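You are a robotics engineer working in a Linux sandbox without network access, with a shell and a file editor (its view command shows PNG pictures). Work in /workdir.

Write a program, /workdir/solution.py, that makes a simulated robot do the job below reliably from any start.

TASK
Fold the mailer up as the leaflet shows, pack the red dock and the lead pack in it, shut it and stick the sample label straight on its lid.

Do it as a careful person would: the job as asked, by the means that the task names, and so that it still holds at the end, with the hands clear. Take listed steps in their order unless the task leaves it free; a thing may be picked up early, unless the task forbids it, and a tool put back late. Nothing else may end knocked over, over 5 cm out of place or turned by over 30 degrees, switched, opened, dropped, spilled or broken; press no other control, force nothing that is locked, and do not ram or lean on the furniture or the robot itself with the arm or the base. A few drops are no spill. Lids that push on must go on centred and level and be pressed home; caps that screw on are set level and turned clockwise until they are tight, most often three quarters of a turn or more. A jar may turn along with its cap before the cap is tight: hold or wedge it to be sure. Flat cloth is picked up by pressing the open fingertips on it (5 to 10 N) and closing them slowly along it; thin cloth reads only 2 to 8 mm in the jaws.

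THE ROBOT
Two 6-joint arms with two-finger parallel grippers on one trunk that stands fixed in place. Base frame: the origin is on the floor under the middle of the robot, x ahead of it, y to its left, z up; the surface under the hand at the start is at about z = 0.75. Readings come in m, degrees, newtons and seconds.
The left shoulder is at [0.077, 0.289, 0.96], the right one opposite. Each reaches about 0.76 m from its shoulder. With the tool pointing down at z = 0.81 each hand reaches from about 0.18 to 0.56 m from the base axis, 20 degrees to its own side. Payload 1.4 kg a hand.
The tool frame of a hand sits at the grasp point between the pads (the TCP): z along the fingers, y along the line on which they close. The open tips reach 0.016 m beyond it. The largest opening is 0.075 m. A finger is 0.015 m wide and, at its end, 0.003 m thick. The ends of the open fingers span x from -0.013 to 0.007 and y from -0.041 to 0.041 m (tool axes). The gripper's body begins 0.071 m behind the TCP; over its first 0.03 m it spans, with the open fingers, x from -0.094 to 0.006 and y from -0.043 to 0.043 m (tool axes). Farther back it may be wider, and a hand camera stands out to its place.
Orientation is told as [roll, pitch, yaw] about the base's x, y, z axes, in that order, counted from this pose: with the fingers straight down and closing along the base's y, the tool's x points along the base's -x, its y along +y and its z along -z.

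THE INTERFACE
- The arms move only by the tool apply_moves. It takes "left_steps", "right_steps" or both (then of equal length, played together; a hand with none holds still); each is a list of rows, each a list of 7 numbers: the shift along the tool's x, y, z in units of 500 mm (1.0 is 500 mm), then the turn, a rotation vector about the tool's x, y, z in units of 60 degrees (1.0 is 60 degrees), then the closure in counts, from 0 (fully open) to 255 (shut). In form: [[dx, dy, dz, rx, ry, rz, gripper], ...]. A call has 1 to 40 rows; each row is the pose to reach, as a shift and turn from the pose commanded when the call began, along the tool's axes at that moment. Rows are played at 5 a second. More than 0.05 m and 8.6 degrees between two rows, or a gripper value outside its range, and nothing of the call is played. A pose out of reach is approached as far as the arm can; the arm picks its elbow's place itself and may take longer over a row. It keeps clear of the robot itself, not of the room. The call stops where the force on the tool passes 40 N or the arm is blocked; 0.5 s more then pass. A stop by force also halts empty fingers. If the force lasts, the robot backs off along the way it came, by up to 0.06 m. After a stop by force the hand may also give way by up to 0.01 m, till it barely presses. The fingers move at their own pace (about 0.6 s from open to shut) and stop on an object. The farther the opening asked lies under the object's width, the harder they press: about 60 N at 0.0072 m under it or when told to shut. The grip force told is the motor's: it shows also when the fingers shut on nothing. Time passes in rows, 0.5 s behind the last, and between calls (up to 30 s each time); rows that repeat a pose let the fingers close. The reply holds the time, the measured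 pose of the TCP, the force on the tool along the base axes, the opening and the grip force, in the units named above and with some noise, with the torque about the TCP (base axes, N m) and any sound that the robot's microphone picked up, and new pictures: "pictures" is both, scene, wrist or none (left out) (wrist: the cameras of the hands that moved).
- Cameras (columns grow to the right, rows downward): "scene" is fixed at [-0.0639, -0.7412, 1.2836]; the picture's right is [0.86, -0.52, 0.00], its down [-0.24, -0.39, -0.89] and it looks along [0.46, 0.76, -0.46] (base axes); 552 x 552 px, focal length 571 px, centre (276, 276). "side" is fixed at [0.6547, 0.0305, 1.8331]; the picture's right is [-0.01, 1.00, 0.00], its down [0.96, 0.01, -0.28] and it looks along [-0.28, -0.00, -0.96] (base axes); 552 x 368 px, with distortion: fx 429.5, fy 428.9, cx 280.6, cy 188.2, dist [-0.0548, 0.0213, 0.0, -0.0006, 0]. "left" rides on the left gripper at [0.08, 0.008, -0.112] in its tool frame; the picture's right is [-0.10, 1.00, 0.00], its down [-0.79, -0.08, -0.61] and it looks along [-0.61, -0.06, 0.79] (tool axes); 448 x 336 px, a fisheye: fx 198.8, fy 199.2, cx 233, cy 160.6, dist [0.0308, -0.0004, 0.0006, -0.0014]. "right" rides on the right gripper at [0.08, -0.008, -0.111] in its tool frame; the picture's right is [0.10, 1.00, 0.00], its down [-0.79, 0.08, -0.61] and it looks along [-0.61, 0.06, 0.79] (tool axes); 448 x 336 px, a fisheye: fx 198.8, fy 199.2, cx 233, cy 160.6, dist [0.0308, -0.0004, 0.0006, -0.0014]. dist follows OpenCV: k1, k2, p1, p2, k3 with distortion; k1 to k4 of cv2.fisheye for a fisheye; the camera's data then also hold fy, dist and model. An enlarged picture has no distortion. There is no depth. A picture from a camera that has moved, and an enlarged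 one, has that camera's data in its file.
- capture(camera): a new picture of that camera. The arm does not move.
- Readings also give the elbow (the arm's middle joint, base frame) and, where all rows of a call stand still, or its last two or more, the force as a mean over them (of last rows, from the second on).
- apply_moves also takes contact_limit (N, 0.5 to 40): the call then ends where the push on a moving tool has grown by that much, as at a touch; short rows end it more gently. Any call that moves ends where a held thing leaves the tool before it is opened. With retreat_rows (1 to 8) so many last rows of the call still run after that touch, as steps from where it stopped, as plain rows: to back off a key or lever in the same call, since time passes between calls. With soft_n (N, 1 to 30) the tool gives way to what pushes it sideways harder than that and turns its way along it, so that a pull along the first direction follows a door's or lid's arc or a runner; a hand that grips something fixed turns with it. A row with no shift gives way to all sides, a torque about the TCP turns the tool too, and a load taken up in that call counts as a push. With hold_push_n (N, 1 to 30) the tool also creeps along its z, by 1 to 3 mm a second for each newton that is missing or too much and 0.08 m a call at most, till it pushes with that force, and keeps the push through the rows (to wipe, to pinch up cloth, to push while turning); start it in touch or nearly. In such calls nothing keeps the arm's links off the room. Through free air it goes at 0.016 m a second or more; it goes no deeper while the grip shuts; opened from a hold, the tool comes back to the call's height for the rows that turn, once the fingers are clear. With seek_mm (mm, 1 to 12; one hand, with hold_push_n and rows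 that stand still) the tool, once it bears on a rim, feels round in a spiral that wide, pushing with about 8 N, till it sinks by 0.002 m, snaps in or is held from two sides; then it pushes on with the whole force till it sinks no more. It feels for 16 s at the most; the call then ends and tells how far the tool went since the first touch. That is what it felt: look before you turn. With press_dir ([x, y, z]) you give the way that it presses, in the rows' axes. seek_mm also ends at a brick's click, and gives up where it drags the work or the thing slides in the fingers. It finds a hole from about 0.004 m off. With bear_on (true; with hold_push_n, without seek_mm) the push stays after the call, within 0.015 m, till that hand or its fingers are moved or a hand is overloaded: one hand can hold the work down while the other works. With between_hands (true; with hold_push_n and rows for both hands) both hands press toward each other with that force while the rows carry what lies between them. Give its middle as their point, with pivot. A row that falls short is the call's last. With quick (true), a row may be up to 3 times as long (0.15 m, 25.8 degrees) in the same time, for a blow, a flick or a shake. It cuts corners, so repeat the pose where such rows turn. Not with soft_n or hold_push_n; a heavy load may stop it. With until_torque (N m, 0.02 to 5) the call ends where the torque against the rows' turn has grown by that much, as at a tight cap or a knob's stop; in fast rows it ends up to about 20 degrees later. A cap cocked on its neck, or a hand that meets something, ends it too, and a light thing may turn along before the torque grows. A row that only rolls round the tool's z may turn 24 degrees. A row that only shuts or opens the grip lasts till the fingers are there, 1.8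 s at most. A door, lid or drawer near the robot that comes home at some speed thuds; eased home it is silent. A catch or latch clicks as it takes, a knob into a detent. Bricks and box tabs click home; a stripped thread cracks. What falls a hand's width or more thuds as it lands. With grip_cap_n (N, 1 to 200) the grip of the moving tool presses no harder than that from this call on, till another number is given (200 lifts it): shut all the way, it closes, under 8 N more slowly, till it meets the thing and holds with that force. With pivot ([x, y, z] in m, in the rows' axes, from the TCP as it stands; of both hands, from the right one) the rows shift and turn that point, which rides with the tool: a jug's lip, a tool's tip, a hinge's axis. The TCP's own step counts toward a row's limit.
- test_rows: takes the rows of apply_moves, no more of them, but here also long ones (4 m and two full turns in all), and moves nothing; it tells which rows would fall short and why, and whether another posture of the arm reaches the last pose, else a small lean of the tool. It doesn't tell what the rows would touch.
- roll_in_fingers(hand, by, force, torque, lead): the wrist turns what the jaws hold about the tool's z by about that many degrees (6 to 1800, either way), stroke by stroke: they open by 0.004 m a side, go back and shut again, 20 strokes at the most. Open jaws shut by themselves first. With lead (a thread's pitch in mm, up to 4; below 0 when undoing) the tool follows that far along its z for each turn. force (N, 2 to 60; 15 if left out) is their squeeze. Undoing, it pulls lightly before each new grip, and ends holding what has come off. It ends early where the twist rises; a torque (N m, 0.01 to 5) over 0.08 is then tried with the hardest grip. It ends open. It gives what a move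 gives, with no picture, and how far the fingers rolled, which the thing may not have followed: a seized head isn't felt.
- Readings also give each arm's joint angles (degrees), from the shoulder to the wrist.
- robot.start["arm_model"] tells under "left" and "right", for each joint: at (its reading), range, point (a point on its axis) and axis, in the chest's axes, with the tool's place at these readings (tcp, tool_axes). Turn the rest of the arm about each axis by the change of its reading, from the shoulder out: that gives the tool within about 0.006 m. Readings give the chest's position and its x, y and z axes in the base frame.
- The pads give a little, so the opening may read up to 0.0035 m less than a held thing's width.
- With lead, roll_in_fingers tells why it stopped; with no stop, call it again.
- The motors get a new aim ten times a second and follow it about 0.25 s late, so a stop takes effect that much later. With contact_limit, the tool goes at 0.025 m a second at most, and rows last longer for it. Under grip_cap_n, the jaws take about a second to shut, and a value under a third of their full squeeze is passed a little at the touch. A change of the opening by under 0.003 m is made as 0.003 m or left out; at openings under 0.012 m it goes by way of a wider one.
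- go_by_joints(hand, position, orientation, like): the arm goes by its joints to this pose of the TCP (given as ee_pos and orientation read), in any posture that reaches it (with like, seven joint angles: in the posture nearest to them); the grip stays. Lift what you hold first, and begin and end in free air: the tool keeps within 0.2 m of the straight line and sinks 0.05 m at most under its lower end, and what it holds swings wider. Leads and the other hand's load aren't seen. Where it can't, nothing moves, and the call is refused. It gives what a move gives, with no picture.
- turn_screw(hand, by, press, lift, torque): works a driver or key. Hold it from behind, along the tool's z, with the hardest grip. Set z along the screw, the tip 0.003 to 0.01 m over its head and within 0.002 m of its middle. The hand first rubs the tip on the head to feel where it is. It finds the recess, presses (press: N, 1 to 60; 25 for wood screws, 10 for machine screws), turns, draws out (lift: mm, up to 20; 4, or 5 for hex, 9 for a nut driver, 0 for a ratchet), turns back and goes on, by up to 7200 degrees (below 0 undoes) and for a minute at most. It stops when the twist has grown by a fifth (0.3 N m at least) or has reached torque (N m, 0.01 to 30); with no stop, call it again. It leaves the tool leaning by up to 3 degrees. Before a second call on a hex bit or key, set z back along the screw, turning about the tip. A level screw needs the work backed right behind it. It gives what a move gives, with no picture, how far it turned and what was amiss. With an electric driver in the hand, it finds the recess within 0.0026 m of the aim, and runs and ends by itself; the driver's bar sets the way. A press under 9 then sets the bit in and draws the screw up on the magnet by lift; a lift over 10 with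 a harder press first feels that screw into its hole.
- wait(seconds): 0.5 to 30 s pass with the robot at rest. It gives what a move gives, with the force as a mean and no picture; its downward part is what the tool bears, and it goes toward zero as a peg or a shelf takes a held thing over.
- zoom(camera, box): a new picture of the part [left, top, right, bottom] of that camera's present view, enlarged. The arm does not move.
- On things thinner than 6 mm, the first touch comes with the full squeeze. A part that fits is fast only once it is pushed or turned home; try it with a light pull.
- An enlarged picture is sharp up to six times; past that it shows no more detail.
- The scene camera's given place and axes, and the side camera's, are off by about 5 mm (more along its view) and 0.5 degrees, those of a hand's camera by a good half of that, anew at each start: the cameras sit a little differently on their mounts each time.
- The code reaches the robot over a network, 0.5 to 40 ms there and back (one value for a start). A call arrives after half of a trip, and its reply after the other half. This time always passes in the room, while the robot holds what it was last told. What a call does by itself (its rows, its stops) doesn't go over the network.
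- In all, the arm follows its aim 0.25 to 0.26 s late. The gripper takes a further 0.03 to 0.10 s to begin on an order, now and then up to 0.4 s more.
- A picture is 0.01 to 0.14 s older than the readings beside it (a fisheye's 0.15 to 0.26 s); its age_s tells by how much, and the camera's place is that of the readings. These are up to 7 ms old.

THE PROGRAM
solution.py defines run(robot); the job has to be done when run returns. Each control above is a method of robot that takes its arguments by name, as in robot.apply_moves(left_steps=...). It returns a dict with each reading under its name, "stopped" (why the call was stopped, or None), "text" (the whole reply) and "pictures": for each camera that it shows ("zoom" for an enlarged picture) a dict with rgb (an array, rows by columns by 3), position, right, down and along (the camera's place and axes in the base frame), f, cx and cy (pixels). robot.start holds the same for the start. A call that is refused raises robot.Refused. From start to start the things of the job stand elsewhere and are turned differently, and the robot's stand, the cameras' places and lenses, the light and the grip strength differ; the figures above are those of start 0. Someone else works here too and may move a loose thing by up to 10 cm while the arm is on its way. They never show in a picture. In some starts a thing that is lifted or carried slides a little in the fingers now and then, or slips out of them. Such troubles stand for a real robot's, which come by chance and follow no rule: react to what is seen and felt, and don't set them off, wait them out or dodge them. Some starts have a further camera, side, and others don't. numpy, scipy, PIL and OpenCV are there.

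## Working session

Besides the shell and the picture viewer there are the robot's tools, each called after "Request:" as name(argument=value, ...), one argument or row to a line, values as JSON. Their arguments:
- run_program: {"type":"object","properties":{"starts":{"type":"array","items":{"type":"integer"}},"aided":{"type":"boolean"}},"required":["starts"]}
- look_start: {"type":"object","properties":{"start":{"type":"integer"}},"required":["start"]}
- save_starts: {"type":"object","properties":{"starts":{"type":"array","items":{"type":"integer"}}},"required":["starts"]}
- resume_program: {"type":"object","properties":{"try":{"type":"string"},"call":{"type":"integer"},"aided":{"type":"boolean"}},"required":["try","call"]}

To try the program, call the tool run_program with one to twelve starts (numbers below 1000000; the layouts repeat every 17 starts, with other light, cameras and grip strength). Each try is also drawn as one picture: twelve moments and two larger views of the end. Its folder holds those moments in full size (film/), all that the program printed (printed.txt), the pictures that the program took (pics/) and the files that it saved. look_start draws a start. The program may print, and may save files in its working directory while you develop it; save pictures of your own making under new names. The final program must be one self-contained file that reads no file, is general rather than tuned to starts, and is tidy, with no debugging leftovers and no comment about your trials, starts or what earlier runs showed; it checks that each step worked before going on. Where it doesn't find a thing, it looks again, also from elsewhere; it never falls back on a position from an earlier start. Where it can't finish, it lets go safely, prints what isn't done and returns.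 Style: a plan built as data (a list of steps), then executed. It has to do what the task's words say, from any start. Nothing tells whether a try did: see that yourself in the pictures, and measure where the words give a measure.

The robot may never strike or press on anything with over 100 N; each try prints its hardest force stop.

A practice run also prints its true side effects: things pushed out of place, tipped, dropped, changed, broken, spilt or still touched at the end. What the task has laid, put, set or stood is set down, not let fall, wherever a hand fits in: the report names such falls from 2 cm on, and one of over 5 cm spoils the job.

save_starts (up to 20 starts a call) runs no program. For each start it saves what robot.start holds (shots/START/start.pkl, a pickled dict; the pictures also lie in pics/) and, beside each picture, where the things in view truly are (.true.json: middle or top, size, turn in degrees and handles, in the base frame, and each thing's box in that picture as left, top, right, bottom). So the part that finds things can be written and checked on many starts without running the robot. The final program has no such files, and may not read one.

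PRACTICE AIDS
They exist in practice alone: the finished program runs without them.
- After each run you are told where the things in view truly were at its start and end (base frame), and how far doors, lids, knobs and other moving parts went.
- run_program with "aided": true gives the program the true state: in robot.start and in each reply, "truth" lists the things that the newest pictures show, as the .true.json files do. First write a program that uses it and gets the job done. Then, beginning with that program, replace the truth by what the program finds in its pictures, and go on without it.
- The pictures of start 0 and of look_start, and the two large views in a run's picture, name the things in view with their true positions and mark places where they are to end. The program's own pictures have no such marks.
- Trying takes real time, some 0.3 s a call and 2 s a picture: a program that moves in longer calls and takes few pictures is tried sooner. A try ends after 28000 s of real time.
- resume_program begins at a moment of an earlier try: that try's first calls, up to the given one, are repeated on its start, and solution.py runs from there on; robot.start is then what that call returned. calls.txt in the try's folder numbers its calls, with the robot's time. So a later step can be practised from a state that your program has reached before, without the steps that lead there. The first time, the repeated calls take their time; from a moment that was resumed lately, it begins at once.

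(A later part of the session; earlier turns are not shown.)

```bash
cd /workdir && cat src/j_lid.py src/k_pack.py src/l_label.py src/p_plan.py
```

```text
# ---------------------------------------------------------------- the lid
def bend_tuck(rig, peak=138):
    """The tuck's own spring keeps the box down. Afterwards the lid is left steep enough for shutting."""
    room = rig.room
    moments = [({'tuck': a, 'lid': min(room.folds['lid'], -0.52 * a)}, np.interp(a, [0, 25, 140], [0, 1.2, 2.4]), -EZ)
               for a in np.linspace(room.folds['tuck'], peak, 7)[1:]]
    ending = [{'tuck': 116, 'lid': -52}, {'tuck': 98, 'lid': -34}, {'tuck': 82, 'lid': -17}, {'tuck': 80, 'lid': -34}]
    perform_alone(rig, [stroke for arm in rig.arms.values() for stroke in
                        pinching(arm, room, 'tuck', mm(247, arm.s * 46, 0.8), -arm.s * EY, moments, -15 * arm.s, ending)], dwell=12)


def bend_wing(rig, side, peak=86):
    room, s, wing = rig.room, SIDE[side], 'wing ' + side
    first = max(room.folds[wing], 18)
    moments = [({wing: a}, 0, panel_pose(room, 'lid')[:3, 2]) for a in np.linspace(first, peak, 4)[1:]]
    strokes = pinching(rig.arms[side], room, wing, mm(170, s * 106, 0.8), -s * EY, moments, -15 * s, None, {wing: first}, 0.056)
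    perform(rig, strokes, holding(rig, (0, 20), (10, 15), 16), dwell=3)


def crease_wing(rig, side, peak=165):
    """One fingertip pushes the wing over while the other finger passes behind the lid and backs it."""
    room, s, arm, wing, strokes = rig.room, SIDE[side], rig.arms[side], 'wing ' + side, []
    rest, lid = room.folds[wing], panel_pose(room, 'lid')
    corner = apply(lid, mm(170, s * (WING_Y + 1), 0))
    for camera in (EX, -EX):
        axes = lid[:3, :3] @ rot(s * EX, 20) @ pointing(rot(EZ, -15 * s) @ (-s * EY), camera)
        finger = np.sign(axes[:, 1] @ lid[:3, 2])

        def at(angle, r, slack, push=0.0, fold=None, **more):
            face = on_face(room, wing, mm(170, s * (WING_Y + r), 0), {wing: angle})
            span = finger * axes[:, 1] @ (face['point'] - corner)
            return key(axes=axes, opening=span + slack / 1000, push=-s * push * EY, folds={wing: fold or angle}, finger=finger, half=PAD, **face, **more)
        work = [at(a, r, slack, push, ways=EY) for a, r, slack, push in
                [(58, 42, 24, 1), (78, 41, 20, 1.8), (98, 40, 14, 2.4), (118, 38, 4, 2.6), (142, 37, 0, 2), (peak, 36, 0, 0.5)] if a > rest + 5]
        parts = ([at(min(rest - 12, 68), 42, 30, fold=rest, back=back) for back in (0.06, 0.015)], [], work,
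                 [at(125, 37, 4), at(75, 38, 16, fold=92), at(72, 38, 16, fold=92, back=0.04, step=0.014)])
        strokes.append(Stroke(arm, room.M, parts, ([12 * axes[:, 1]], ()), (wing, 'lid'), reach=0.07))
    perform(rig, strokes, holding(rig, (15, 10), (8, 15)), dwell=4)


def across_lid(camera, lean):
    """Axes of a hand that closes from front to back, and which of its fingers is the rear one."""
    axes = pointing(rot(-EY, lean) @ -EZ, camera)
    return axes, np.sign(axes[0, 1])


def steadying(rig):
    """The other hand's fingers lie across the side wall on its side during a stroke."""
    def hold(stroke):
        arm = rig.other(stroke.arm)
        return best_of([bearing(stroke, arm, mm(-30, arm.s * 70, 64), pointing([0.3, -0.85 * arm.s, -0.5], camera), 13, np.diag([7, 12, 12]))
                        for camera in (EX, -EX)], rig.room)
    return hold


def standing(arm, room, peak=36):
    """The hand comes under the lid from the side and pushes it over."""
    return pressing(arm, room, 'lid', lambda _: mm(190, arm.s * 40, 0), peak, 2.0,
                    lambda angle: pointing([0.15, -0.85 * arm.s, np.interp(angle, [-60, 10], [-0.4, -0.8])], -EX), freedom=0.3, beside=['wing ' + arm.hand])


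def stand_lid(rig):
    perform(rig, [standing(arm, rig.room) for arm in rig.arms.values()], steadying(rig), dwell=4)


SHUT_LID = dict.fromkeys(('lid', 'tuck', 'wing left', 'wing right'), 90.0)
# Shutting the lid: its angle, the tuck's, and how far the hand leans toward the robot.
SHUTTING = [(-8, 116, 0), (8, 116, 2), (24, 117, 9), (38, 119, 17), (50, 120, 23), (59, 118, 26)]


def shutting(arm, room, camera):
    """The open jaws ride on the lid's front corner: one fingertip keeps the tuck in, the other finger brings the lid down."""
    lid, tuck = room.folds['lid'], room.folds['tuck']

    def astride(a, t, lean, opening=None, **more):
        folds, (axes, rear) = {'lid': a, 'tuck': t}, across_lid(camera, lean)
        face, across = on_face(room, 'tuck', mm(TUCK_X + 36, arm.s * 20, 0), folds), rear * axes[:, 1]
        T = panel_pose(room, 'lid', folds)
        to_corner = apply(T, mm(TUCK_X, 0, 0)) - face['point']
        span = to_corner @ across if a < lean else to_corner @ T[:3, 2] / (across @ T[:3, 2])
        return key(axes=axes, opening=opening or min(span, OPEN), finger=-rear, half=PAD, **{'folds': folds, **face, **more})

    def on_lid(a, x, lean, opening, push, **more):
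        folds, (axes, rear) = {'lid': a, 'tuck': np.interp(a, [65, 90], [108, 90])}, across_lid(camera, lean)
        T = panel_pose(room, 'lid', folds)
        return key(apply(T, mm(x, arm.s * 20, 0)), axes, opening, -push * EZ, folds, rear, NO_PUSH, **more)
    first = np.interp(lid, *np.array(SHUTTING).T[::2])
    work = [astride(lid, 116, first, 0.055, ways=[EX, EZ])]
    work += [astride(a, t, lean, ways=[EX, EZ]) for a, t, lean in [(lid + 3, 116, first)] + SHUTTING if a > lid + 2]
    work += [on_lid(64, 175, 18, 0.058, 1, step=0.003), on_lid(72, 178, 14, OPEN, 1.5, step=0.004), on_lid(82, 182, 14, OPEN, 2)]
    work += [on_lid(90, 186, 14, OPEN, push, step=0.004) for push in (5, 12)]
    parts = ([astride(lid, tuck - 12, first, 0.055, back=back, folds={}) for back in (0.04, 0.008)], [], work,
             [on_lid(90, 186, 14, OPEN, 0), dict(on_lid(90, 186, 14, OPEN, 0, back=0.12, step=0.016), folds={'lid': 45, 'tuck': 88})])
    return Stroke(arm, room.M, parts, ([12 * EX], ()), ('lid', 'tuck', 'front'), [mm(0, 8, 0)], 0.06)


def shut_lid(rig):
    perform_alone(rig, [shutting(arm, rig.room, camera) for arm in rig.arms.values() for camera in (EY, -EY)], dwell=2)


# ---------------------------------------------------------------- packing
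# Where the fingertips take a thing, its width there, the force of the grip, and its seat in the mailer.
Load = namedtuple('Load', 'spot width force seat')
LOADS = {'pack': Load(mm(-10, 0, 10), 0.036, 14, mm(5, -24, 0)), 'dock': Load(mm(-11, 0, 25), 0.04, 25, mm(5, 26, 0))}
PACKING_LEAN = 26


def close_up(rig, arm, point, radius=0.07):
    """A hand's picture, whole and enlarged round a point."""
    rig.calm(arm)
    whole = rig.hand_view(arm)
    clues = [clues_of(rig, view) for view in (whole, rig.hand_view(arm, box_round(whole, point, radius)))]
    dump(rig, 'close', clues, truth=rig.reply.get('truth'))  # DEV
    return clues


def taking(arm, T, name, lean):
    load = LOADS[name]

    def at(height, slack, **more):
        return key(load.spot + height * EZ, rot(-EY, lean) @ DOWN, load.width + slack, half=NO_PUSH, **more)
    parts = ([at(0.075, 0.024)], [at(0.04, 0.024, step=0.012), at(0, 0.024)], [], [at(0.02, -0.01), at(0.085, -0.01, step=0.014)])
    return Stroke(arm, T, parts, ([6 * EX], ()), (name, 'tray', 'bench'), reach=0.045)


def take(rig, name):
    """The hand looks at the thing from right above it, and takes it across its short side, leaning as it must in the mailer if it can."""
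    room, load, T = rig.room, LOADS[name], located(rig, name)
    room.things.pop(name, None)
    for lean in (PACKING_LEAN, 12, -2, -16):
        if (stroke := best_of([taking(arm, T @ flat_pose(0, 0, turn, 0), name, lean) for arm in rig.arms.values() for turn in (0, 180)], room)).tight < 0.8:
            break
    else:
        forget(room, name)
        raise NoRoom('no hand gets at the ' + name)
    arm = stroke.arm
    log('   plan', arm.hand, lean, round(stroke.tight, 2), stroke.x.round(1))  # DEV
    rig.clear_way(rig.other(arm), stroke.bodies())
    stroke.come(rig)
    stroke.frame = found_again(room, close_up(rig, arm, apply(T, load.spot * EZ)), name, stroke.frame)
    stroke.meet(rig)
    rig.settle(arm, 0.0025, 1)
    rig.grip(arm, load.width - 0.01, load.force)
    arm.load = name, lean
    forget(room, name)
    stroke.leave(rig)
    check_load(rig, arm)


def check_load(rig, arm):
    rig.flush()
    name = arm.load[0]
    log('   load', round(arm.width * 1e3, 1), rig.reply[arm.hand + '_gripper_force'])  # DEV
    if arm.width < arm.opening + 0.002:
        arm.load = None
        rig.grip(arm, OPEN)
        raise Trouble('the %s is not in the hand' % name)


def carrier(rig, name):
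    return next((arm for arm in rig.arms.values() if arm.load and arm.load[0] == name), None)


def putting(arm, T, name, lean):
    """The thing comes in from the side, is set down and let go."""
    load = LOADS[name]

    def at(height, slack=-0.01, aside=0, **more):
        return key(load.spot + [0, aside, height], rot(-EY, lean) @ DOWN, load.width + slack, half=NO_PUSH, **more)
    parts = ([at(0.088, aside=0.12 * arm.s * (lean == PACKING_LEAN)), at(0.085, step=0.02)], [at(0.012, step=0.012)], [at(-0.004, step=0.004)],
             [at(-0.002, 0.009), at(-0.002, 0.009), at(0.085, 0.009, step=0.014)])
    return Stroke(arm, T, parts, ([1 * EX], ()), ('bench',))


def packing(arm, room, name):
    return putting(arm, room.M @ shift(LOADS[name].seat), name, PACKING_LEAN)


def putting_aside(arm, room):
    """Puts the load on a free place of the bench that the hand reaches at ease, turned away from its shoulder."""
    yaw, reach = (v.ravel() for v in np.meshgrid(np.arange(-60, 61, 5), np.arange(0.3, 0.46, 0.03)))
    T = flat_pose(*CHAIN[arm.hand][0][0, :2], yaw) @ shift(reach[:, None] * EX)
    slabs = np.array([BODY['trunk'], *room.things.values(), block(room.M @ shift(0.05 * EX), 0.24, 0.2, 0, 0.1)])
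    free = np.minimum(room.free_bench(T[:, :3, 3]), slab_distances(slabs, T[:, :3, 3]).min(0))
    bare = copy.copy(room)
    bare.M = None
    tight = np.max([stroke.tightness(np.zeros((len(T), 1)), bare, moves=T).max(0)
                    for stroke in (putting(arm, np.eye(4), *arm.load), taking(arm, np.eye(4), arm.load[0], PACKING_LEAN))], 0)
    return putting(arm, T[(np.minimum(free, 0.075) - abs(yaw) / 6000 - 0.03 * tight ** 4).argmax()], *arm.load)


def set_down(rig, stroke, into_mailer=False):
    arm, name = stroke.arm, stroke.arm.load[0]
    log('   plan', arm.hand, round(stroke.tight, 2), stroke.x.round(1))  # DEV
    rig.clear_way(rig.other(arm), stroke.bodies())
    stroke.come(rig)
    check_load(rig, arm)
    if into_mailer:
        stroke.sight(rig)
    stroke.meet(rig)
    stroke.work(rig)
    arm.load = None
    stroke.leave(rig)
    note_thing(rig.room, name, stroke.frame)
    rig.grip(arm, OPEN)


def pack(rig, name):
    """A thing that had to be taken with another lean is first set down where it can be taken anew."""
    if not carrier(rig, name):
        take(rig, name)
    room, arm = rig.room, carrier(rig, name)
    if arm.load[1] != PACKING_LEAN:
        return set_down(rig, putting_aside(arm, room).choose(room))
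    stroke = packing(arm, room, name).choose(room)
    if stroke.tight < 0.9 or not make_room(rig, [stroke], stroke.tight):
        set_down(rig, stroke, True)


def look_down(rig, height):
    """Close pictures of the mailer from above."""
    arm = nearest_arm(rig, rig.room.M)
    arm = rig.other(arm) if arm.load else arm
    if not rig.other(arm).load and (T := rig.free_pose(arm, rig.room.M @ pose(DOWN, mm(20, 0, 190)))) is not None:
        rig.clear_way(rig.other(arm), arm.bodies(T, OPEN, NO_PUSH))
        rig.travel(arm, T)
    return close_up(rig, arm, apply(rig.room.M, height * EZ), 0.065)


def look_inside(rig):
    """Notes what lies in its place in the mailer, clear of the wings and the tuck."""
    look(rig)
    room, clues = rig.room, look_down(rig, 0.02)
    for name in LOADS:
        if not carrier(rig, name) and (T := find_thing(clues, name)) is not None:
            log('   inside', name, ((inv(room.M) @ T)[:2, 3] * 1e3).round(1), yaw_of(inv(room.M) @ T).round(1))  # DEV
            note_thing(room, name, T)
            room.packed.discard(name)
            if (abs(apply(inv(room.M) @ T, SHAPES[name]) - mm(7, 0, 0))[:, :2] < mm(46, 63)).all():
                room.packed.add(name)
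                forget(room, name)


def look_at_lid(rig):
    """The open box's rim can pass for a shut lid, but not while the dock is to be seen."""
    room = rig.room
    look(rig)
    if room.folds['lid'] > 80 and find_thing(look_down(rig, 0.02), 'dock') is not None:
        room.folds['lid'], room.worked = 0.0, dict(SHUT_LID)
        look(rig)


# ---------------------------------------------------------------- the label
LABEL, LABEL_SEAT, ON_FEEDER = tier(80, 60, 0)[[0, 1, 3, 2]], shift(mm(0, -20, 65.2)), shift(mm(0, 0, 75))
# A grasp of the label's end tells the camera's side, and how the fingers are turned on the label.
LABEL_GRASPS = [(camera, turn) for camera in (1, -1) for turn in (0, 15, -15, 30, -30)]


def fit_label(clues, T, spread):
    """The label's pose near T, from its outline in the pictures, or None. spread tells how far it may be shifted (mm) and turned."""
    def placed(x):
        return T @ pose(rv(np.radians((x * spread)[3:])), (x * spread)[:3] / 1000)

    def misfit(x, view, rays):
        corners = apply(placed(x), LABEL) - view.T[:3, 3]
        sides, middle = unit(np.cross(corners, np.roll(corners, -1, 0))), corners.mean(0)
        return 1000 * norm(middle) * ((rays @ sides.T * -np.sign(sides @ middle)).max(1) + 0.5 / view.f[0])

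    def fit(seen):
        x = np.zeros(6)
        for loss in ('soft_l1', 'cauchy'):
            x = least_squares(lambda x: np.concatenate([0.3 * x] + [misfit(x, *s) for s in seen]), x, loss=loss, f_scale=0.5, max_nfev=15).x
        return x
    seen = []
    for c in clues:
        expected, found = c.view.project(apply(T, LABEL)), [(0.55, None)]
        area = cv2.contourArea(np.float32(expected)) + 1
        for outline in (outline for mask in whites(c.view.smooth) for outline in outlines(mask & (c.maps[..., 2] > 0))):
            if 0.6 < cv2.contourArea(outline) / area < 1.5 and norm(outline.mean(0) - expected.mean(0)) ** 2 < area:
                sight = c.view, c.view.rays(outline[np.linspace(0, len(outline) - 1, 80).astype(int)]) @ c.view.T[:3, :3].T
                found.append((np.exp(-misfit(fit([sight]), *sight) ** 2).mean(), sight))
        log('   label fits', np.round(sorted(f[0] for f in found), 2))  # DEV
        seen += filter(None, [max(found, key=lambda f: f[0])[1]])
    if seen: log('   label', (fit(seen) * spread).round(1))  # DEV
    return placed(fit(seen)) if seen else None


def label_key(grasp, slope, x, z, opening=SHUT, **more):
    """The lower fingertip at x and z from the middle of the label's near end."""
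    camera, turn = grasp
    axes = rot(EY, slope) @ rot(EZ, turn) @ pointing(EX, camera * EY)
    return key(mm(x - 40, 0, z), axes, opening, finger=-np.sign(axes[2, 1]), half=NO_PUSH, **more)


def peeling(arm, T, grasp):
    """The lower finger gets under the label's free end and lifts it as the jaws shut; then the hand peels it off."""
    def at(*place, **more):
        return label_key(grasp, 40, *place, folds=SHUT_LID, **more)
    parts = ([at(-6, -4, 0.034, back=0.038)], [at(-6, -4, 0.034, back=-0.012), at(0, 0, 0.03, back=-0.012, step=0.003)],
             [at(0, 6, 0.02, back=-0.012, step=0.003), at(11, 3, 0.008, step=0.003), at(13, 6, step=0.002), at(13, 6)]
             + [at(13 + 0.3 * h, 6 + h, step=0.004) for h in (12, 25, 40, 55, 85)], [at(38, 98)])
    return Stroke(arm, T, parts, ([12 * EY], ()), ('label', 'feeder'), reach=0.05)


def laying(arm, room, grasp):
    """The label's far end meets the lid first, and the hand swings down about it."""
    def at(angle, *opening, **more):
        x, _, z = rot(EY, angle) @ (-66.5 * EX)
        return label_key(grasp, 48, 80 + x, z, *opening, folds=SHUT_LID, **more)
    parts = ([at(62, moved=shift(0.025 * EZ))], [], [at(angle, step=0.004) for angle in (62, 48, 34, 20, 6)],
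             [at(6, 0.012), at(6, 0.012), at(6, 0.012, moved=shift(mm(-18, 0, 1)), step=0.003), at(6, 0.012, moved=shift(mm(-30, 0, 35)))])
    return Stroke(arm, room.M @ LABEL_SEAT, parts, ([5 * EY], ()), ('lid',))


def label_ways(rig):
    """The ways to peel the label, each with the way to lay it and the grasp in both, the best first."""
    room, T = rig.room, located(rig, 'label') @ ON_FEEDER
    arm = nearest_arm(rig, T)
    ways = [(peeling(arm, T, grasp).choose(room), laying(arm, room, grasp).choose(room), grasp) for grasp in LABEL_GRASPS]
    return sorted(ways, key=lambda way: way[0].cost + way[1].cost + (way[2][1] / 90) ** 2)


def peel_label(rig):
    """The hand looks at the label from close by before it takes it."""
    room, (stroke, _, grasp) = rig.room, label_ways(rig)[0]
    arm = stroke.arm
    if stroke.tight > 0.9:
        forget(room, 'label')
        raise NoRoom('no hand gets at the label')
    log('   plan', arm.hand, grasp, round(stroke.tight, 2), stroke.x.round(1))  # DEV
    rig.clear_way(rig.other(arm), stroke.bodies())
    stroke.come(rig)
    clues = close_up(rig, arm, stroke.frame[:3, 3])
    stroke.frame = fit_label(clues, found_again(room, clues, 'label', room.places['label']) @ ON_FEEDER, (6, 6, 5, 1, 1, 5))
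    if stroke.frame is None:
        raise Trouble('the label cannot be made out')
    stroke.meet(rig)
    rig.settle(arm, 0.002, 2)
    arm.load = 'label', grasp
    forget(room, 'label')
    stroke.work(rig)
    stroke.leave(rig)


def stick_label(rig):
    room = rig.room
    if not carrier(rig, 'label'):
        peel_label(rig)
    arm = carrier(rig, 'label')
    stroke = laying(arm, room, arm.load[1]).choose(room)
    log('   plan', arm.hand, round(stroke.tight, 2), stroke.x.round(1))  # DEV
    rig.clear_way(rig.other(arm), stroke.bodies())
    stroke.begin(rig)
    stroke.work(rig)
    arm.load = None
    stroke.leave(rig)


def dabbing(arm, room):
    """The fingertips press the label down spot by spot, from its far end on."""
    axes, spots = at_ease(arm, room.M, np.zeros(3)), [apply(room.label, mm(x, y, 0)) for x in (30, 10, -10, -30) for y in (0, 20, -20)]
    dabs = [key(spot + height * EZ, axes, push=-push * EZ, step=step)
            for spot in spots for height, push, step in ((0.009, 0, 0.01), (0, 1.5, 0.0016), (0, 4, 1), (0, 7, 1), (0, 7, 1), (0.009, 0, 0.004))]
    parts = [key(spots[0] + height * EZ, axes) for height in (0.06, 0.03)], dabs, [], [key(spots[-1] + 0.06 * EZ, axes, step=0.015)]
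    return Stroke(arm, room.M, parts, (0.4 * ANY_WAY, ()), ('lid', 'tuck', 'front', 'back', 'wing left', 'wing right'))


def press_label(rig):
    perform_alone(rig, [dabbing(arm, rig.room) for arm in rig.arms.values()])
    rig.flush()
    rig.room.pressed = True


def look_at_label(rig):
    room = rig.room
    look(rig)
    T = fit_label(look_down(rig, 0.065), room.M @ LABEL_SEAT, (15, 15, 2, 1, 3, 15))
    room.label = None if T is None else flat_pose(*(inv(room.M) @ T)[:2, 3], yaw_of(inv(room.M) @ T), LABEL_SEAT[2, 3])


def place_mailer(rig):
    """While its front wall is still a handle, the mailer goes where it leaves room round the things, can be packed and can take the label."""
    room, ways = copy.copy(rig.room), label_ways(rig)
    room.things = {**room.things, **{name: block(T, 0.17, 0.13, 0, 0.2) for name, T in room.places.items() if name != 'tray'}}
    strokes = [lay for peel, lay, _ in ways if peel.cost < min(way[0].cost for way in ways) + 0.2]
    M, lowest, staying = best_place(room, strokes, min(stroke.tight for stroke in strokes),
                                    [packing(nearest_arm(rig, located(rig, name)), room, name) for name in LOADS])
    if lowest < staying - 2:
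        carry(rig, M)
    else:
        rig.room.placed = True


# ---------------------------------------------------------------- the plan
# A step is tried till what its check has seen shows it done. Within a stage, a step that has come undone is done again.
Step = namedtuple('Step', 'stage name act arguments done tries check', defaults=[look])


def bent(*names, by):
    return lambda room: max(room.folds[name] for name in names) > by


def ears_begun(room, end):
    return max(room.folds[end + ' ear ' + side] for side in SIDE) > 25


def front_stands(room):
    return room.folds['front'] > (68 if room.folds['back'] > 20 else 78) or ears_begun(room, 'front')


def back_stands(room):
    return room.folds['back'] > 66 or ears_begun(room, 'back')


def folded_in(end, side):
    return lambda room: room.folds['%s ear %s' % (end, side)] > (76 if room.folds['outer ' + side] < 20 else 60)


def kinked(side):
    return lambda room: room.folds['top ' + side] + room.folds['inner ' + side] > 14


def upright(end):
    return lambda room: room.folds[end] > 83 or room.tried['straighten the %s wall' % end] > 0 or room.clicked


def locked(side):
    return lambda room: side in room.clicked


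def packed(name):
    return lambda room: name in room.packed


PLAN = [
    Step('setup', 'find the blank', calibrate, (), lambda room: room.M is not None, 3, survey),
    Step('walls', 'raise the front wall', raise_front, (), bent('front', by=35), 14),
    Step('walls', 'set the front wall upright', overfold_front, (), front_stands, 6),
    Step('walls', 'lift a wing', lift_wing, (), bent('wing left', 'wing right', 'back', by=26), 14),
    Step('walls', 'raise the back wall', raise_back, (), back_stands, 7),
    *[Step('walls', 'fold in the %s %s ear' % (side, end), fold_ear, (end, side), folded_in(end, side), 7) for end in ('back', 'front') for side in SIDE],
    *[step for side in SIDE for step in (
        Step('walls', 'kink the %s flap' % side, kink_side, (side,), kinked(side), 10),
        *[Step('walls', 'straighten the %s wall' % end, right_wall, (end,), upright(end), 3) for end in ('front', 'back')],
        Step('walls', 'roll in the %s wall' % side, roll_side, (side,), locked(side), 4))],
    Step('flaps', 'bend the tuck', bend_tuck, (), bent('tuck', by=62), 4),
    *[step for side in SIDE for step in (
        Step('flaps', 'bend the %s wing' % side, bend_wing, (side,), bent('wing ' + side, by=30), 4),
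        Step('flaps', 'crease the %s wing' % side, crease_wing, (side,), bent('wing ' + side, by=84), 4))],
    Step('placing', 'place the mailer', place_mailer, (), lambda room: room.placed or room.carried >= 2, 3),
    *[Step('packing', 'pack the ' + name, pack, (name,), packed(name), 6, look_inside) for name in LOADS],
    Step('lid', 'stand the lid up', stand_lid, (), bent('lid', by=-8), 3),
    Step('lid', 'shut the lid', shut_lid, (), bent('lid', by=84), 3, look_at_lid),
    Step('label', 'stick the label on', stick_label, (), lambda room: room.label is not None, 4, look_at_label),
    Step('label', 'press the label down', press_label, (), lambda room: room.pressed and room.folds['lid'] > 86, 3, look_at_label),
]


def let_go(rig):
    """Draws both hands back from whatever they work on."""
    for arm in rig.arms.values():
        if arm.at_work:
            with contextlib.suppress(Trouble):
                draw_back(rig, arm)


def execute(rig, plan):
    room = rig.room
    for stage in dict.fromkeys(step.stage for step in plan):
        room.carried = 0
        while step := next((step for step in plan if step.stage == stage and not step.done(room)), None):
            if room.tried[step.name] >= step.tries:
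                raise Trouble('could not ' + step.name)
            carried = room.carried
            STEP[0] = step.name; log('##', step.name)  # DEV
            try:
                step.act(rig, *step.arguments)
            except Trouble as trouble:
                log('TROUBLE', trouble)  # DEV
                let_go(rig)
            room.tried[step.name] += room.carried <= carried
            step.check(rig)
```

```bash
cd /workdir && cat src/g_track.py
```

```text
# ---------------------------------------------------------------- following the mailer
NAMES = list(PANELS)
PARENTS = [None if parent is None else NAMES.index(parent) for parent, *_ in PANELS.values()]


def carried_by():
    """[a, b] tells whether panel b moves along when panel a is folded."""
    carried = np.eye(len(NAMES), dtype=bool)
    for k, parent in enumerate(PARENTS[1:], 1):
        carried[:, k] |= carried[:, parent]
    return carried


def edge_table():
    """Samples of all edges: their panel, the fold that they are the crease of (else 0), and point, direction and normal."""
    rows = []
    for k, (_, _, _, outline) in enumerate(PANELS.values()):
        for sample in edge_samples(outline, 0.007):
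            creases = [j for j, (_, at, axis, other) in enumerate(PANELS.values()) if j and k in (j, PARENTS[j])
                       and norm(np.cross(sample[0] - at, axis)) < 0.0003 and (other @ axis).min() < sample[0] @ axis < (other @ axis).max()]
            if k not in creases:
                rows.append((k, sum(creases), sample))
    return [np.array(column) for column in zip(*rows)]


CARRIED = carried_by()
EDGE_PANEL, EDGE_CREASE, EDGES = edge_table()


def ramp(x, low, high):
    return np.clip((x - low) / (high - low), 0, 1)


class Clues:
    """What a picture shows of card, bench and edges, and what stands in its way."""

    def __init__(self, view, balls, things, slack=(0.003, 0.7)):
        self.view, self.slack, rgb = view, slack, view.smooth
        warm = warmth(rgb)
        shades = np.stack([np.log(rgb.sum(-1) + 40), 4 * warm], -1)
        gx, gy = (cv2.Sobel(shades, -1, *order, scale=1 / 8) for order in ((1, 0), (0, 1)))
        tensor = cv2.GaussianBlur(np.stack([(gx * gx - gy * gy).sum(-1), (2 * gx * gy).sum(-1)], -1), (0, 0), 0.8)
        card = ramp(warm, 0.04, 0.09) * ramp(rgb[..., 1] / (rgb[..., 0] + 1), 0.5, 0.6) * (rgb[..., 0] > rgb[..., 1])
        clear = view.inside(np.stack(np.meshgrid(*map(np.arange, view.size)), -1), 4).astype(np.uint8)
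        rings = np.array([[np.cos(a), np.sin(a)] for a in np.linspace(0, 2 * np.pi, 12, endpoint=False)])
        for centre, radius in zip(balls, np.resize(RADII, len(balls))):
            ray = centre - view.T[:3, 3]
            if norm(ray) > radius + 0.03 and unit(ray) @ view.T[:3, 2] > 0.2:
                ring = centre + (radius + 0.002) * rings @ pointing(ray, view.T[:3, 0])[:, :2].T
                cv2.fillConvexPoly(clear, np.clip(view.project(ring), -9999, 9999).astype(np.int32), 0)
        self.shades, self.things = shades, list(things)
        self.maps = np.dstack([card, is_bench(rgb), clear, tensor]).astype(np.float32)

    def at(self, uv):
        """Card, bench, not hidden, and the two parts of the edges' direction."""
        u, v = np.moveaxis(np.clip(np.round(uv), 0, self.view.size - 1).astype(int), -1, 0)
        return np.moveaxis(self.maps[v, u], -1, 0)

    def in_sight(self, P, poses):
        """Whether points, in batches with their panels' poses, are not hidden by the mailer or other things."""
        eye, seen = self.view.T[:3, 3], np.ones(P.shape[:-1], bool)
        rays = (P - eye).astype(np.float32).swapaxes(-1, -2)
        for planes in [PANEL_SLABS[k] @ inv(poses[..., k, :, :]) for k in range(len(NAMES))] + self.things:
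            rate = planes[..., :3].astype(np.float32) @ rays + np.float32(1e-9)
            t = -(planes @ np.r_[eye, 1])[..., None].astype(np.float32) / rate
            enter, leave = np.where(rate < 0, t, 0).max(-2), np.where(rate > 0, t, 1).min(-2)
            seen &= (enter > leave) | ((1 - enter) * norm(P - eye) < 0.003)
        return seen

    def across(self, P, along, out):
        """Pixels of edge points, and the picture's directions across those edges, outward."""
        uv = self.view.project(P)
        normal = unit((self.view.project(P + 0.001 * along) - uv)[..., ::-1] * [-1, 1] + 1e-9)
        return uv, normal * np.where(((self.view.project(P + 0.001 * out) - uv) * normal).sum(-1) < 0, -1, 1)[..., None]

    def support(self, edges, poses):
        """For each edge sample: above 0 where the picture shows it, below where it does not, 0 where it is hidden."""
        uv, normal = self.across(*edges)
        _, _, clear, a, b = self.at(uv)
        strength = np.sqrt(np.maximum(a * (normal[..., 0] ** 2 - normal[..., 1] ** 2) + 2 * b * normal.prod(-1), 0))
        card, bench, *_ = self.at(self.view.project(edges[0] - 0.005 * edges[2]))
        shown = np.maximum(card, self.at(uv - 2 * normal)[0]) * ramp(strength, 0.012, 0.06) * (1.6 - 0.6 * self.at(uv + 3 * normal)[0])
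        return (shown - 0.45 - bench) * clear * self.in_sight(edges[0], poses)

    def match(self, edges, poses, reach):
        """The edge samples that are seen within reach: their index, how far off (pixels), and how that changes as they move."""
        uv, normal = self.across(*edges)
        index = np.nonzero(self.at(uv)[2] * self.in_sight(edges[0], poses))[0]
        uv, normal, P, s = uv[index], normal[index], edges[0][index], np.arange(-reach - 3, reach + 3.1, 0.5)
        line = uv[:, None] + normal[:, None] * s[:, None]
        shades = np.stack([map_coordinates(self.shades[..., k], line.T[::-1], order=1, mode='nearest').T for k in range(2)], -1)
        card, _, clear, *_ = self.at(line)
        strength = norm(shades[:, 7:-5] - shades[:, 5:-7])
        peak = (strength > np.roll(strength, 1, 1)) & (strength >= np.roll(strength, -1, 1)) & (abs(s[6:-6]) < reach)
        merit = peak * np.sqrt(ramp(strength, 0.025, 0.5)) * card[:, :-12] * (2 - card[:, 12:]) * clear[:, 12:] * np.exp(-(s[6:-6] / reach) ** 2)
        good = np.nonzero(merit.max(1, initial=0) > 0.1)[0]
        k, P, normal = merit[good].argmax(1), P[good], normal[good]
        a, b, c = (strength[good, k + j] for j in (-1, 0, 1))
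        slope = np.stack([((self.view.project(P + 1e-4 * e) - uv[good]) * normal).sum(1) / 1e-4 for e in np.eye(3)], 1)
        rim = CARD / 2 * abs((slope * np.cross(edges[1], edges[2])[index[good]]).sum(1)) * (1 - card[good, k + 12])
        self.expected = len(index)
        return index[good], s[k + 6] + 0.25 * (a - c) / (a - 2 * b + c - 1e-9) - rim, slope


def all_poses(M, folds):
    return np.stack(np.broadcast_arrays(*panel_poses(M, folds).values()), -3)


def placed_edges(poses, chosen):
    """Points, directions and normals of the chosen edge samples."""
    T = poses[..., EDGE_PANEL[chosen], :, :]
    P, along, out = (turned(T[..., :3, :3], EDGES[chosen, k]) for k in range(3))
    return P + T[..., :3, 3], along, out


def slide_to_fit(clues, M, folds, spread):
    """The mailer's rough place: where the pictures show card on it and bench round it."""
    poses = all_poses(M, folds)
    P, _, out = placed_edges(poses, slice(None, None, 2))
    sets = []
    for points, sign in ((np.r_[P - 0.004 * out, P - 0.02 * out], 1), (np.r_[P + 0.004 * out, P + 0.02 * out], -1)):
        for c in clues:
            eye = c.view.T[:3, 3]
            sets.append((c, sign, apply(inv(M), points if sign > 0 else points[c.in_sight(eye + 3 * (points - eye), poses)])))

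    def placed(X):
        return M @ flat_pose(0.01 * X[..., 0], 0.01 * X[..., 1], 3 * X[..., 2], 0)

    def cost(X):
        total = 0.2 * np.sqrt(1 + (X ** 2).sum(1))
        for c, sign, points in sets:
            card, bench, clear, *_ = c.at(c.view.project(apply(placed(X), points[None])))
            total += (clear * (0.3 * (1 - card) + 0.7 * bench if sign > 0 else card) - 0.3 * clear).sum(1)
        return total
    x = search(cost, 3, count=40, rounds=5, spread=spread)[1]
    return placed(search(cost, 3, x, count=30, rounds=4, spread=0.2 * spread)[1])


def fit_edges(clues, M, folds, free, unsure=(), reaches=(7, 5, 3, 2), anchor=0.02):
    """Fits the mailer's place, the free folds and each camera to the edges seen, leaving out the unsure panels.

    Gives the place, the folds, and the share of the edges in sight that were met."""
    folds, turning = dict(folds), [NAMES.index(name) for name in free]
    chosen = np.nonzero(~CARRIED[[NAMES.index(name) for name in unsure]].any(0)[EDGE_PANEL])[0]
    spread = np.concatenate([[anchor, anchor, 10 * anchor], np.full(len(free), 0.1)] + [np.repeat([c.slack[0], np.radians(c.slack[1])], 3) for c in clues])
    total, first = np.zeros(len(spread)), 3 + len(free)
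    for reach in reaches:
        poses, rows, misses = all_poses(M, folds), [], []
        edges = placed_edges(poses, chosen)
        for n, c in enumerate(clues):
            index, miss, slope = c.match(edges, poses, reach)
            P, J = edges[0][index], np.zeros((len(index), len(spread)))
            J[:, :2], J[:, 2] = slope[:, :2], np.cross(P - M[:3, 3], slope)[:, 2]
            for column, k in enumerate(turning, 3):
                _, at, axis, _ = PANELS[NAMES[k]]
                J[:, column] = CARRIED[k, EDGE_PANEL[chosen[index]]] * (np.cross(P - apply(poses[k], at), slope) @ poses[k, :3, :3] @ axis)
            J[:, first + 6 * n:first + 6 * n + 6] = -np.c_[slope, np.cross(P - c.view.T[:3, 3], slope)]
            rows.append(J * spread)
            misses.append(miss)
        J, miss, x = np.concatenate(rows), np.concatenate(misses), np.zeros(len(spread))
        for scale in (0.6, 0.35, 0.25):
            weight = 1 / (1 + ((miss - J @ x) / (scale * reach)) ** 2)
            x = np.linalg.solve(J.T @ (J * weight[:, None]) + np.eye(len(x)), J.T @ (weight * miss) - total)
        total, met, x = total + x, (abs(miss - J @ x) < 1).sum(), x * spread
        M = shift([*x[:2], 0]) @ M @ pose(rv(x[2] * EZ), np.zeros(3))
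        folds.update({name: folds[name] + np.degrees(a) for name, a in zip(free, x[3:])})
        for c, y in zip(clues, x[first:].reshape(-1, 6)):
            c.view.T = pose(rv(y[3:]) @ c.view.T[:3, :3], c.view.T[:3, 3] + y[:3])
    return M, folds, met / max(sum(c.expected for c in clues), 40)


def search_folds(clues, M, folds, name, free, worked):
    """The likeliest angles of a panel and of all that hang on it, and how well the pictures support them."""
    k, expected = NAMES.index(name), folds.get(name, 0.0)
    rigid = CARRIED[k] & ~CARRIED[[NAMES.index(other) for other in worked if other != name and CARRIED[k, NAMES.index(other)]]].any(0)
    chosen = np.nonzero(rigid[EDGE_PANEL])[0]
    bent = np.array([90] + [abs(folds[other]) for other in NAMES[1:]])
    angles, own = np.array([expected]), np.zeros(1)
    if name in free:
        most = {'lid': expected + 55, 'inner': 182 - folds.get(PANELS[name][0], 0)}.get(name.split()[0], 130)
        low, high = (-75, most) if name in worked else (expected - 30, expected + 30)
        angles = np.r_[expected, np.arange(max(low, 0) if PARENTS[k] == 0 else low, high, 1.5)]
        poses = all_poses(M, {**folds, name: angles})
        edges = placed_edges(poses, chosen)
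        support = sum(c.support(edges, poses) for c in clues) * np.interp(bent[EDGE_CREASE[chosen]], [0, 40], [0.4, 1])
        doubt = np.minimum(abs(angles - expected) / (40 if name in worked else 4), 5) + 100 * (edges[0][..., 2].min(1) < TABLE_Z - 0.012)
        own, whole = support[:, EDGE_PANEL[chosen] == k].sum(1) - doubt, support.sum(1) - doubt
        tries = [whole.argmax()]
        for j in np.argsort(-np.maximum(own, whole)):
            if len(tries) < (3 if name in worked and CARRIED[k].sum() > 1 else 1) and abs(angles[tries] - angles[j]).min() > 5:
                tries.append(j)
        angles, own = angles[tries], own[tries]
    results = []
    for angle, score in zip(angles, own):
        found = {**folds, name: angle} if k else folds
        for child in (NAMES[j] for j, parent in enumerate(PARENTS) if parent == k):
            more, found = search_folds(clues, M, found, child, free, worked)
            score += more
        results.append((score, found))
    return max(results, key=lambda result: result[0])


def track(clues, M, folds, free, worked, spread=1.5):
    """The mailer's place and folds, and how sure they are. folds holds what is expected of the panels that were worked on."""
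    M = slide_to_fit(clues, M, folds, spread)
    M, _, _ = fit_edges(clues, M, folds, [], worked)
    _, folds = search_folds(clues, M, folds, 'floor', [name for name in free if not name.startswith('top')], worked)
    return fit_edges(clues, M, folds, free, reaches=(4, 3, 2, 2))


def watch_pose(rig, arm, swing=0.0):
    M = rig.room.M
    return rig.free_pose(arm, pose(rot(EZ, yaw_of(M) / 2 + swing), M[:3, 3]) @ pose(pointing([0.15, -0.45 * arm.s, -1], -EX), mm(-15, 160 * arm.s, 135)))


def box_round(view, point, radius):
    half = view.f[0] * radius / norm(point - view.T[:3, 3]) * view.size / view.size[1]
    corner = np.clip(view.project(point) - half, 0, np.maximum(view.size - 2 * half, 0))
    return [int(v) for v in (*corner, *np.minimum(corner + 2 * half, view.size))]


def fixed_view(rig, camera, point, radius):
    """An enlarged picture of what lies round a point, placed by the camera's corrected pose."""
    whole = rig.fixed[camera]
    view = View(rig.call('zoom', camera=camera, box=box_round(whole, point, radius))['pictures']['zoom'])
    view.T = whole.T @ inv(whole.told) @ view.told
    return view


def clues_of(rig, view, **options):
    balls = np.concatenate([arm_balls(arm.hand, ik(arm.hand, arm.pose), arm.width) for arm in rig.arms.values()])
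    return Clues(view, balls, rig.room.things.values(), **options)


def watch(rig, swing=0.0):
    """Pictures of the mailer from both hands, drawn back, and from the scene camera."""
    for arm in sorted(rig.arms.values(), key=lambda arm: len(arm.queue)):
        with contextlib.suppress(Trouble):
            if not arm.load and (T := watch_pose(rig, arm, swing)) is not None:
                rig.travel(arm, T, OPEN)
            rig.calm(arm)
    with contextlib.suppress(Trouble):
        rig.flush()
    views = [rig.hand_view(arm) for arm in rig.arms.values()]
    return [clues_of(rig, view) for view in views] + [clues_of(rig, fixed_view(rig, 'scene', apply(rig.room.M, mm(50, 0, 40)), 0.24), slack=(0.002, 0.15))]


def readings(room, clues):
    """What the pictures may show of the mailer, with ever less trust in what was expected."""
    locked = [name for name in NAMES if name.split()[-1] in room.clicked and 'wing' not in name or room.clicked and name in ('front', 'back')]
    loose = [name for name in NAMES[1:] if name not in locked]
    worked = [name for name in loose if name in room.worked or 'ear' in name and PANELS[name][0] in room.worked and abs(room.folds[name]) < 45]
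    bent = [name for name in loose if name in worked or abs(room.folds[name]) > 2]
    for spread, free, unsure in ((1.5, bent, worked), (4, loose, bent), (7, loose, loose)):
        yield track(copy.deepcopy(clues), room.M, {**room.folds, **dict.fromkeys(locked, 90.0)}, free, unsure, spread)


def tipped_reading(room, clues):
    """What the pictures show if the box has tipped backward, till its open lid rests on the bench."""
    x, _, z = (placed_edges(all_poses(np.eye(4), room.folds), CARRIED[NAMES.index('lid')][EDGE_PANEL])[0] - PANELS['back'][1]).T
    tipped = copy.copy(room)
    tipped.folds = {**room.folds, 'floor': turn_about(PANELS['back'][1], EY, np.degrees(np.arctan2(z, x).min()))}
    return max(readings(tipped, clues), key=lambda result: result[2])


def look(rig):
    """Sees where the mailer lies and how it is folded; in doubt, with a wider search and from elsewhere."""
    room, results = rig.room, []
    for swing in (0, 20, -20, 0):
        clues = watch(rig, swing)
        dump(rig, 'look', clues)  # DEV
        for result in readings(room, clues):
            results.append(result)
            M, folds, sure = max(results, key=lambda result: result[2])
            if sure > max(0.5 - 0.025 * len(results), 0.33):
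                room.M, room.worked = M, {}
                room.folds.update(folds, **dict.fromkeys(('tuck', 'wing left', 'wing right') if folds['lid'] > 80 else (), 90.0))
                report(rig, sure, len(results))  # DEV
                return
        if room.folds['back'] > 45 and (tipped := tipped_reading(room, clues))[2] > max(sure + 0.1, 0.35):
            room.M, room.folds, results = *tipped[:2], []
            log('TIPPED', round(tipped[2], 2))  # DEV
            with contextlib.suppress(Trouble):
                tip_back(rig)
    raise Trouble('the mailer cannot be made out')


def hand_error(rig, arm):
    """The move from where a hand is thought to be to where its camera sees it against the mailer."""
    room, clue = rig.room, clues_of(rig, rig.hand_view(arm), slack=(0.004, 0.8))
    dump(rig, 'near', [clue], tip=arm.pose)  # DEV
    thought = clue.view.T.copy()
    sure = fit_edges([clue], room.M, room.folds, [], reaches=(12, 8, 5, 3, 2), anchor=1e-5)[2]
    error = clue.view.T @ inv(thought)
    log('   near', round(sure, 2), ((error @ arm.pose - arm.pose)[:3, 3] @ room.M[:3, :3] * 1e3).round(1), np.degrees(log_rot(error[:3, :3])).round(1))  # DEV
    if sure < 0.2:
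        raise Trouble('the mailer is not as it was')
    return error
```

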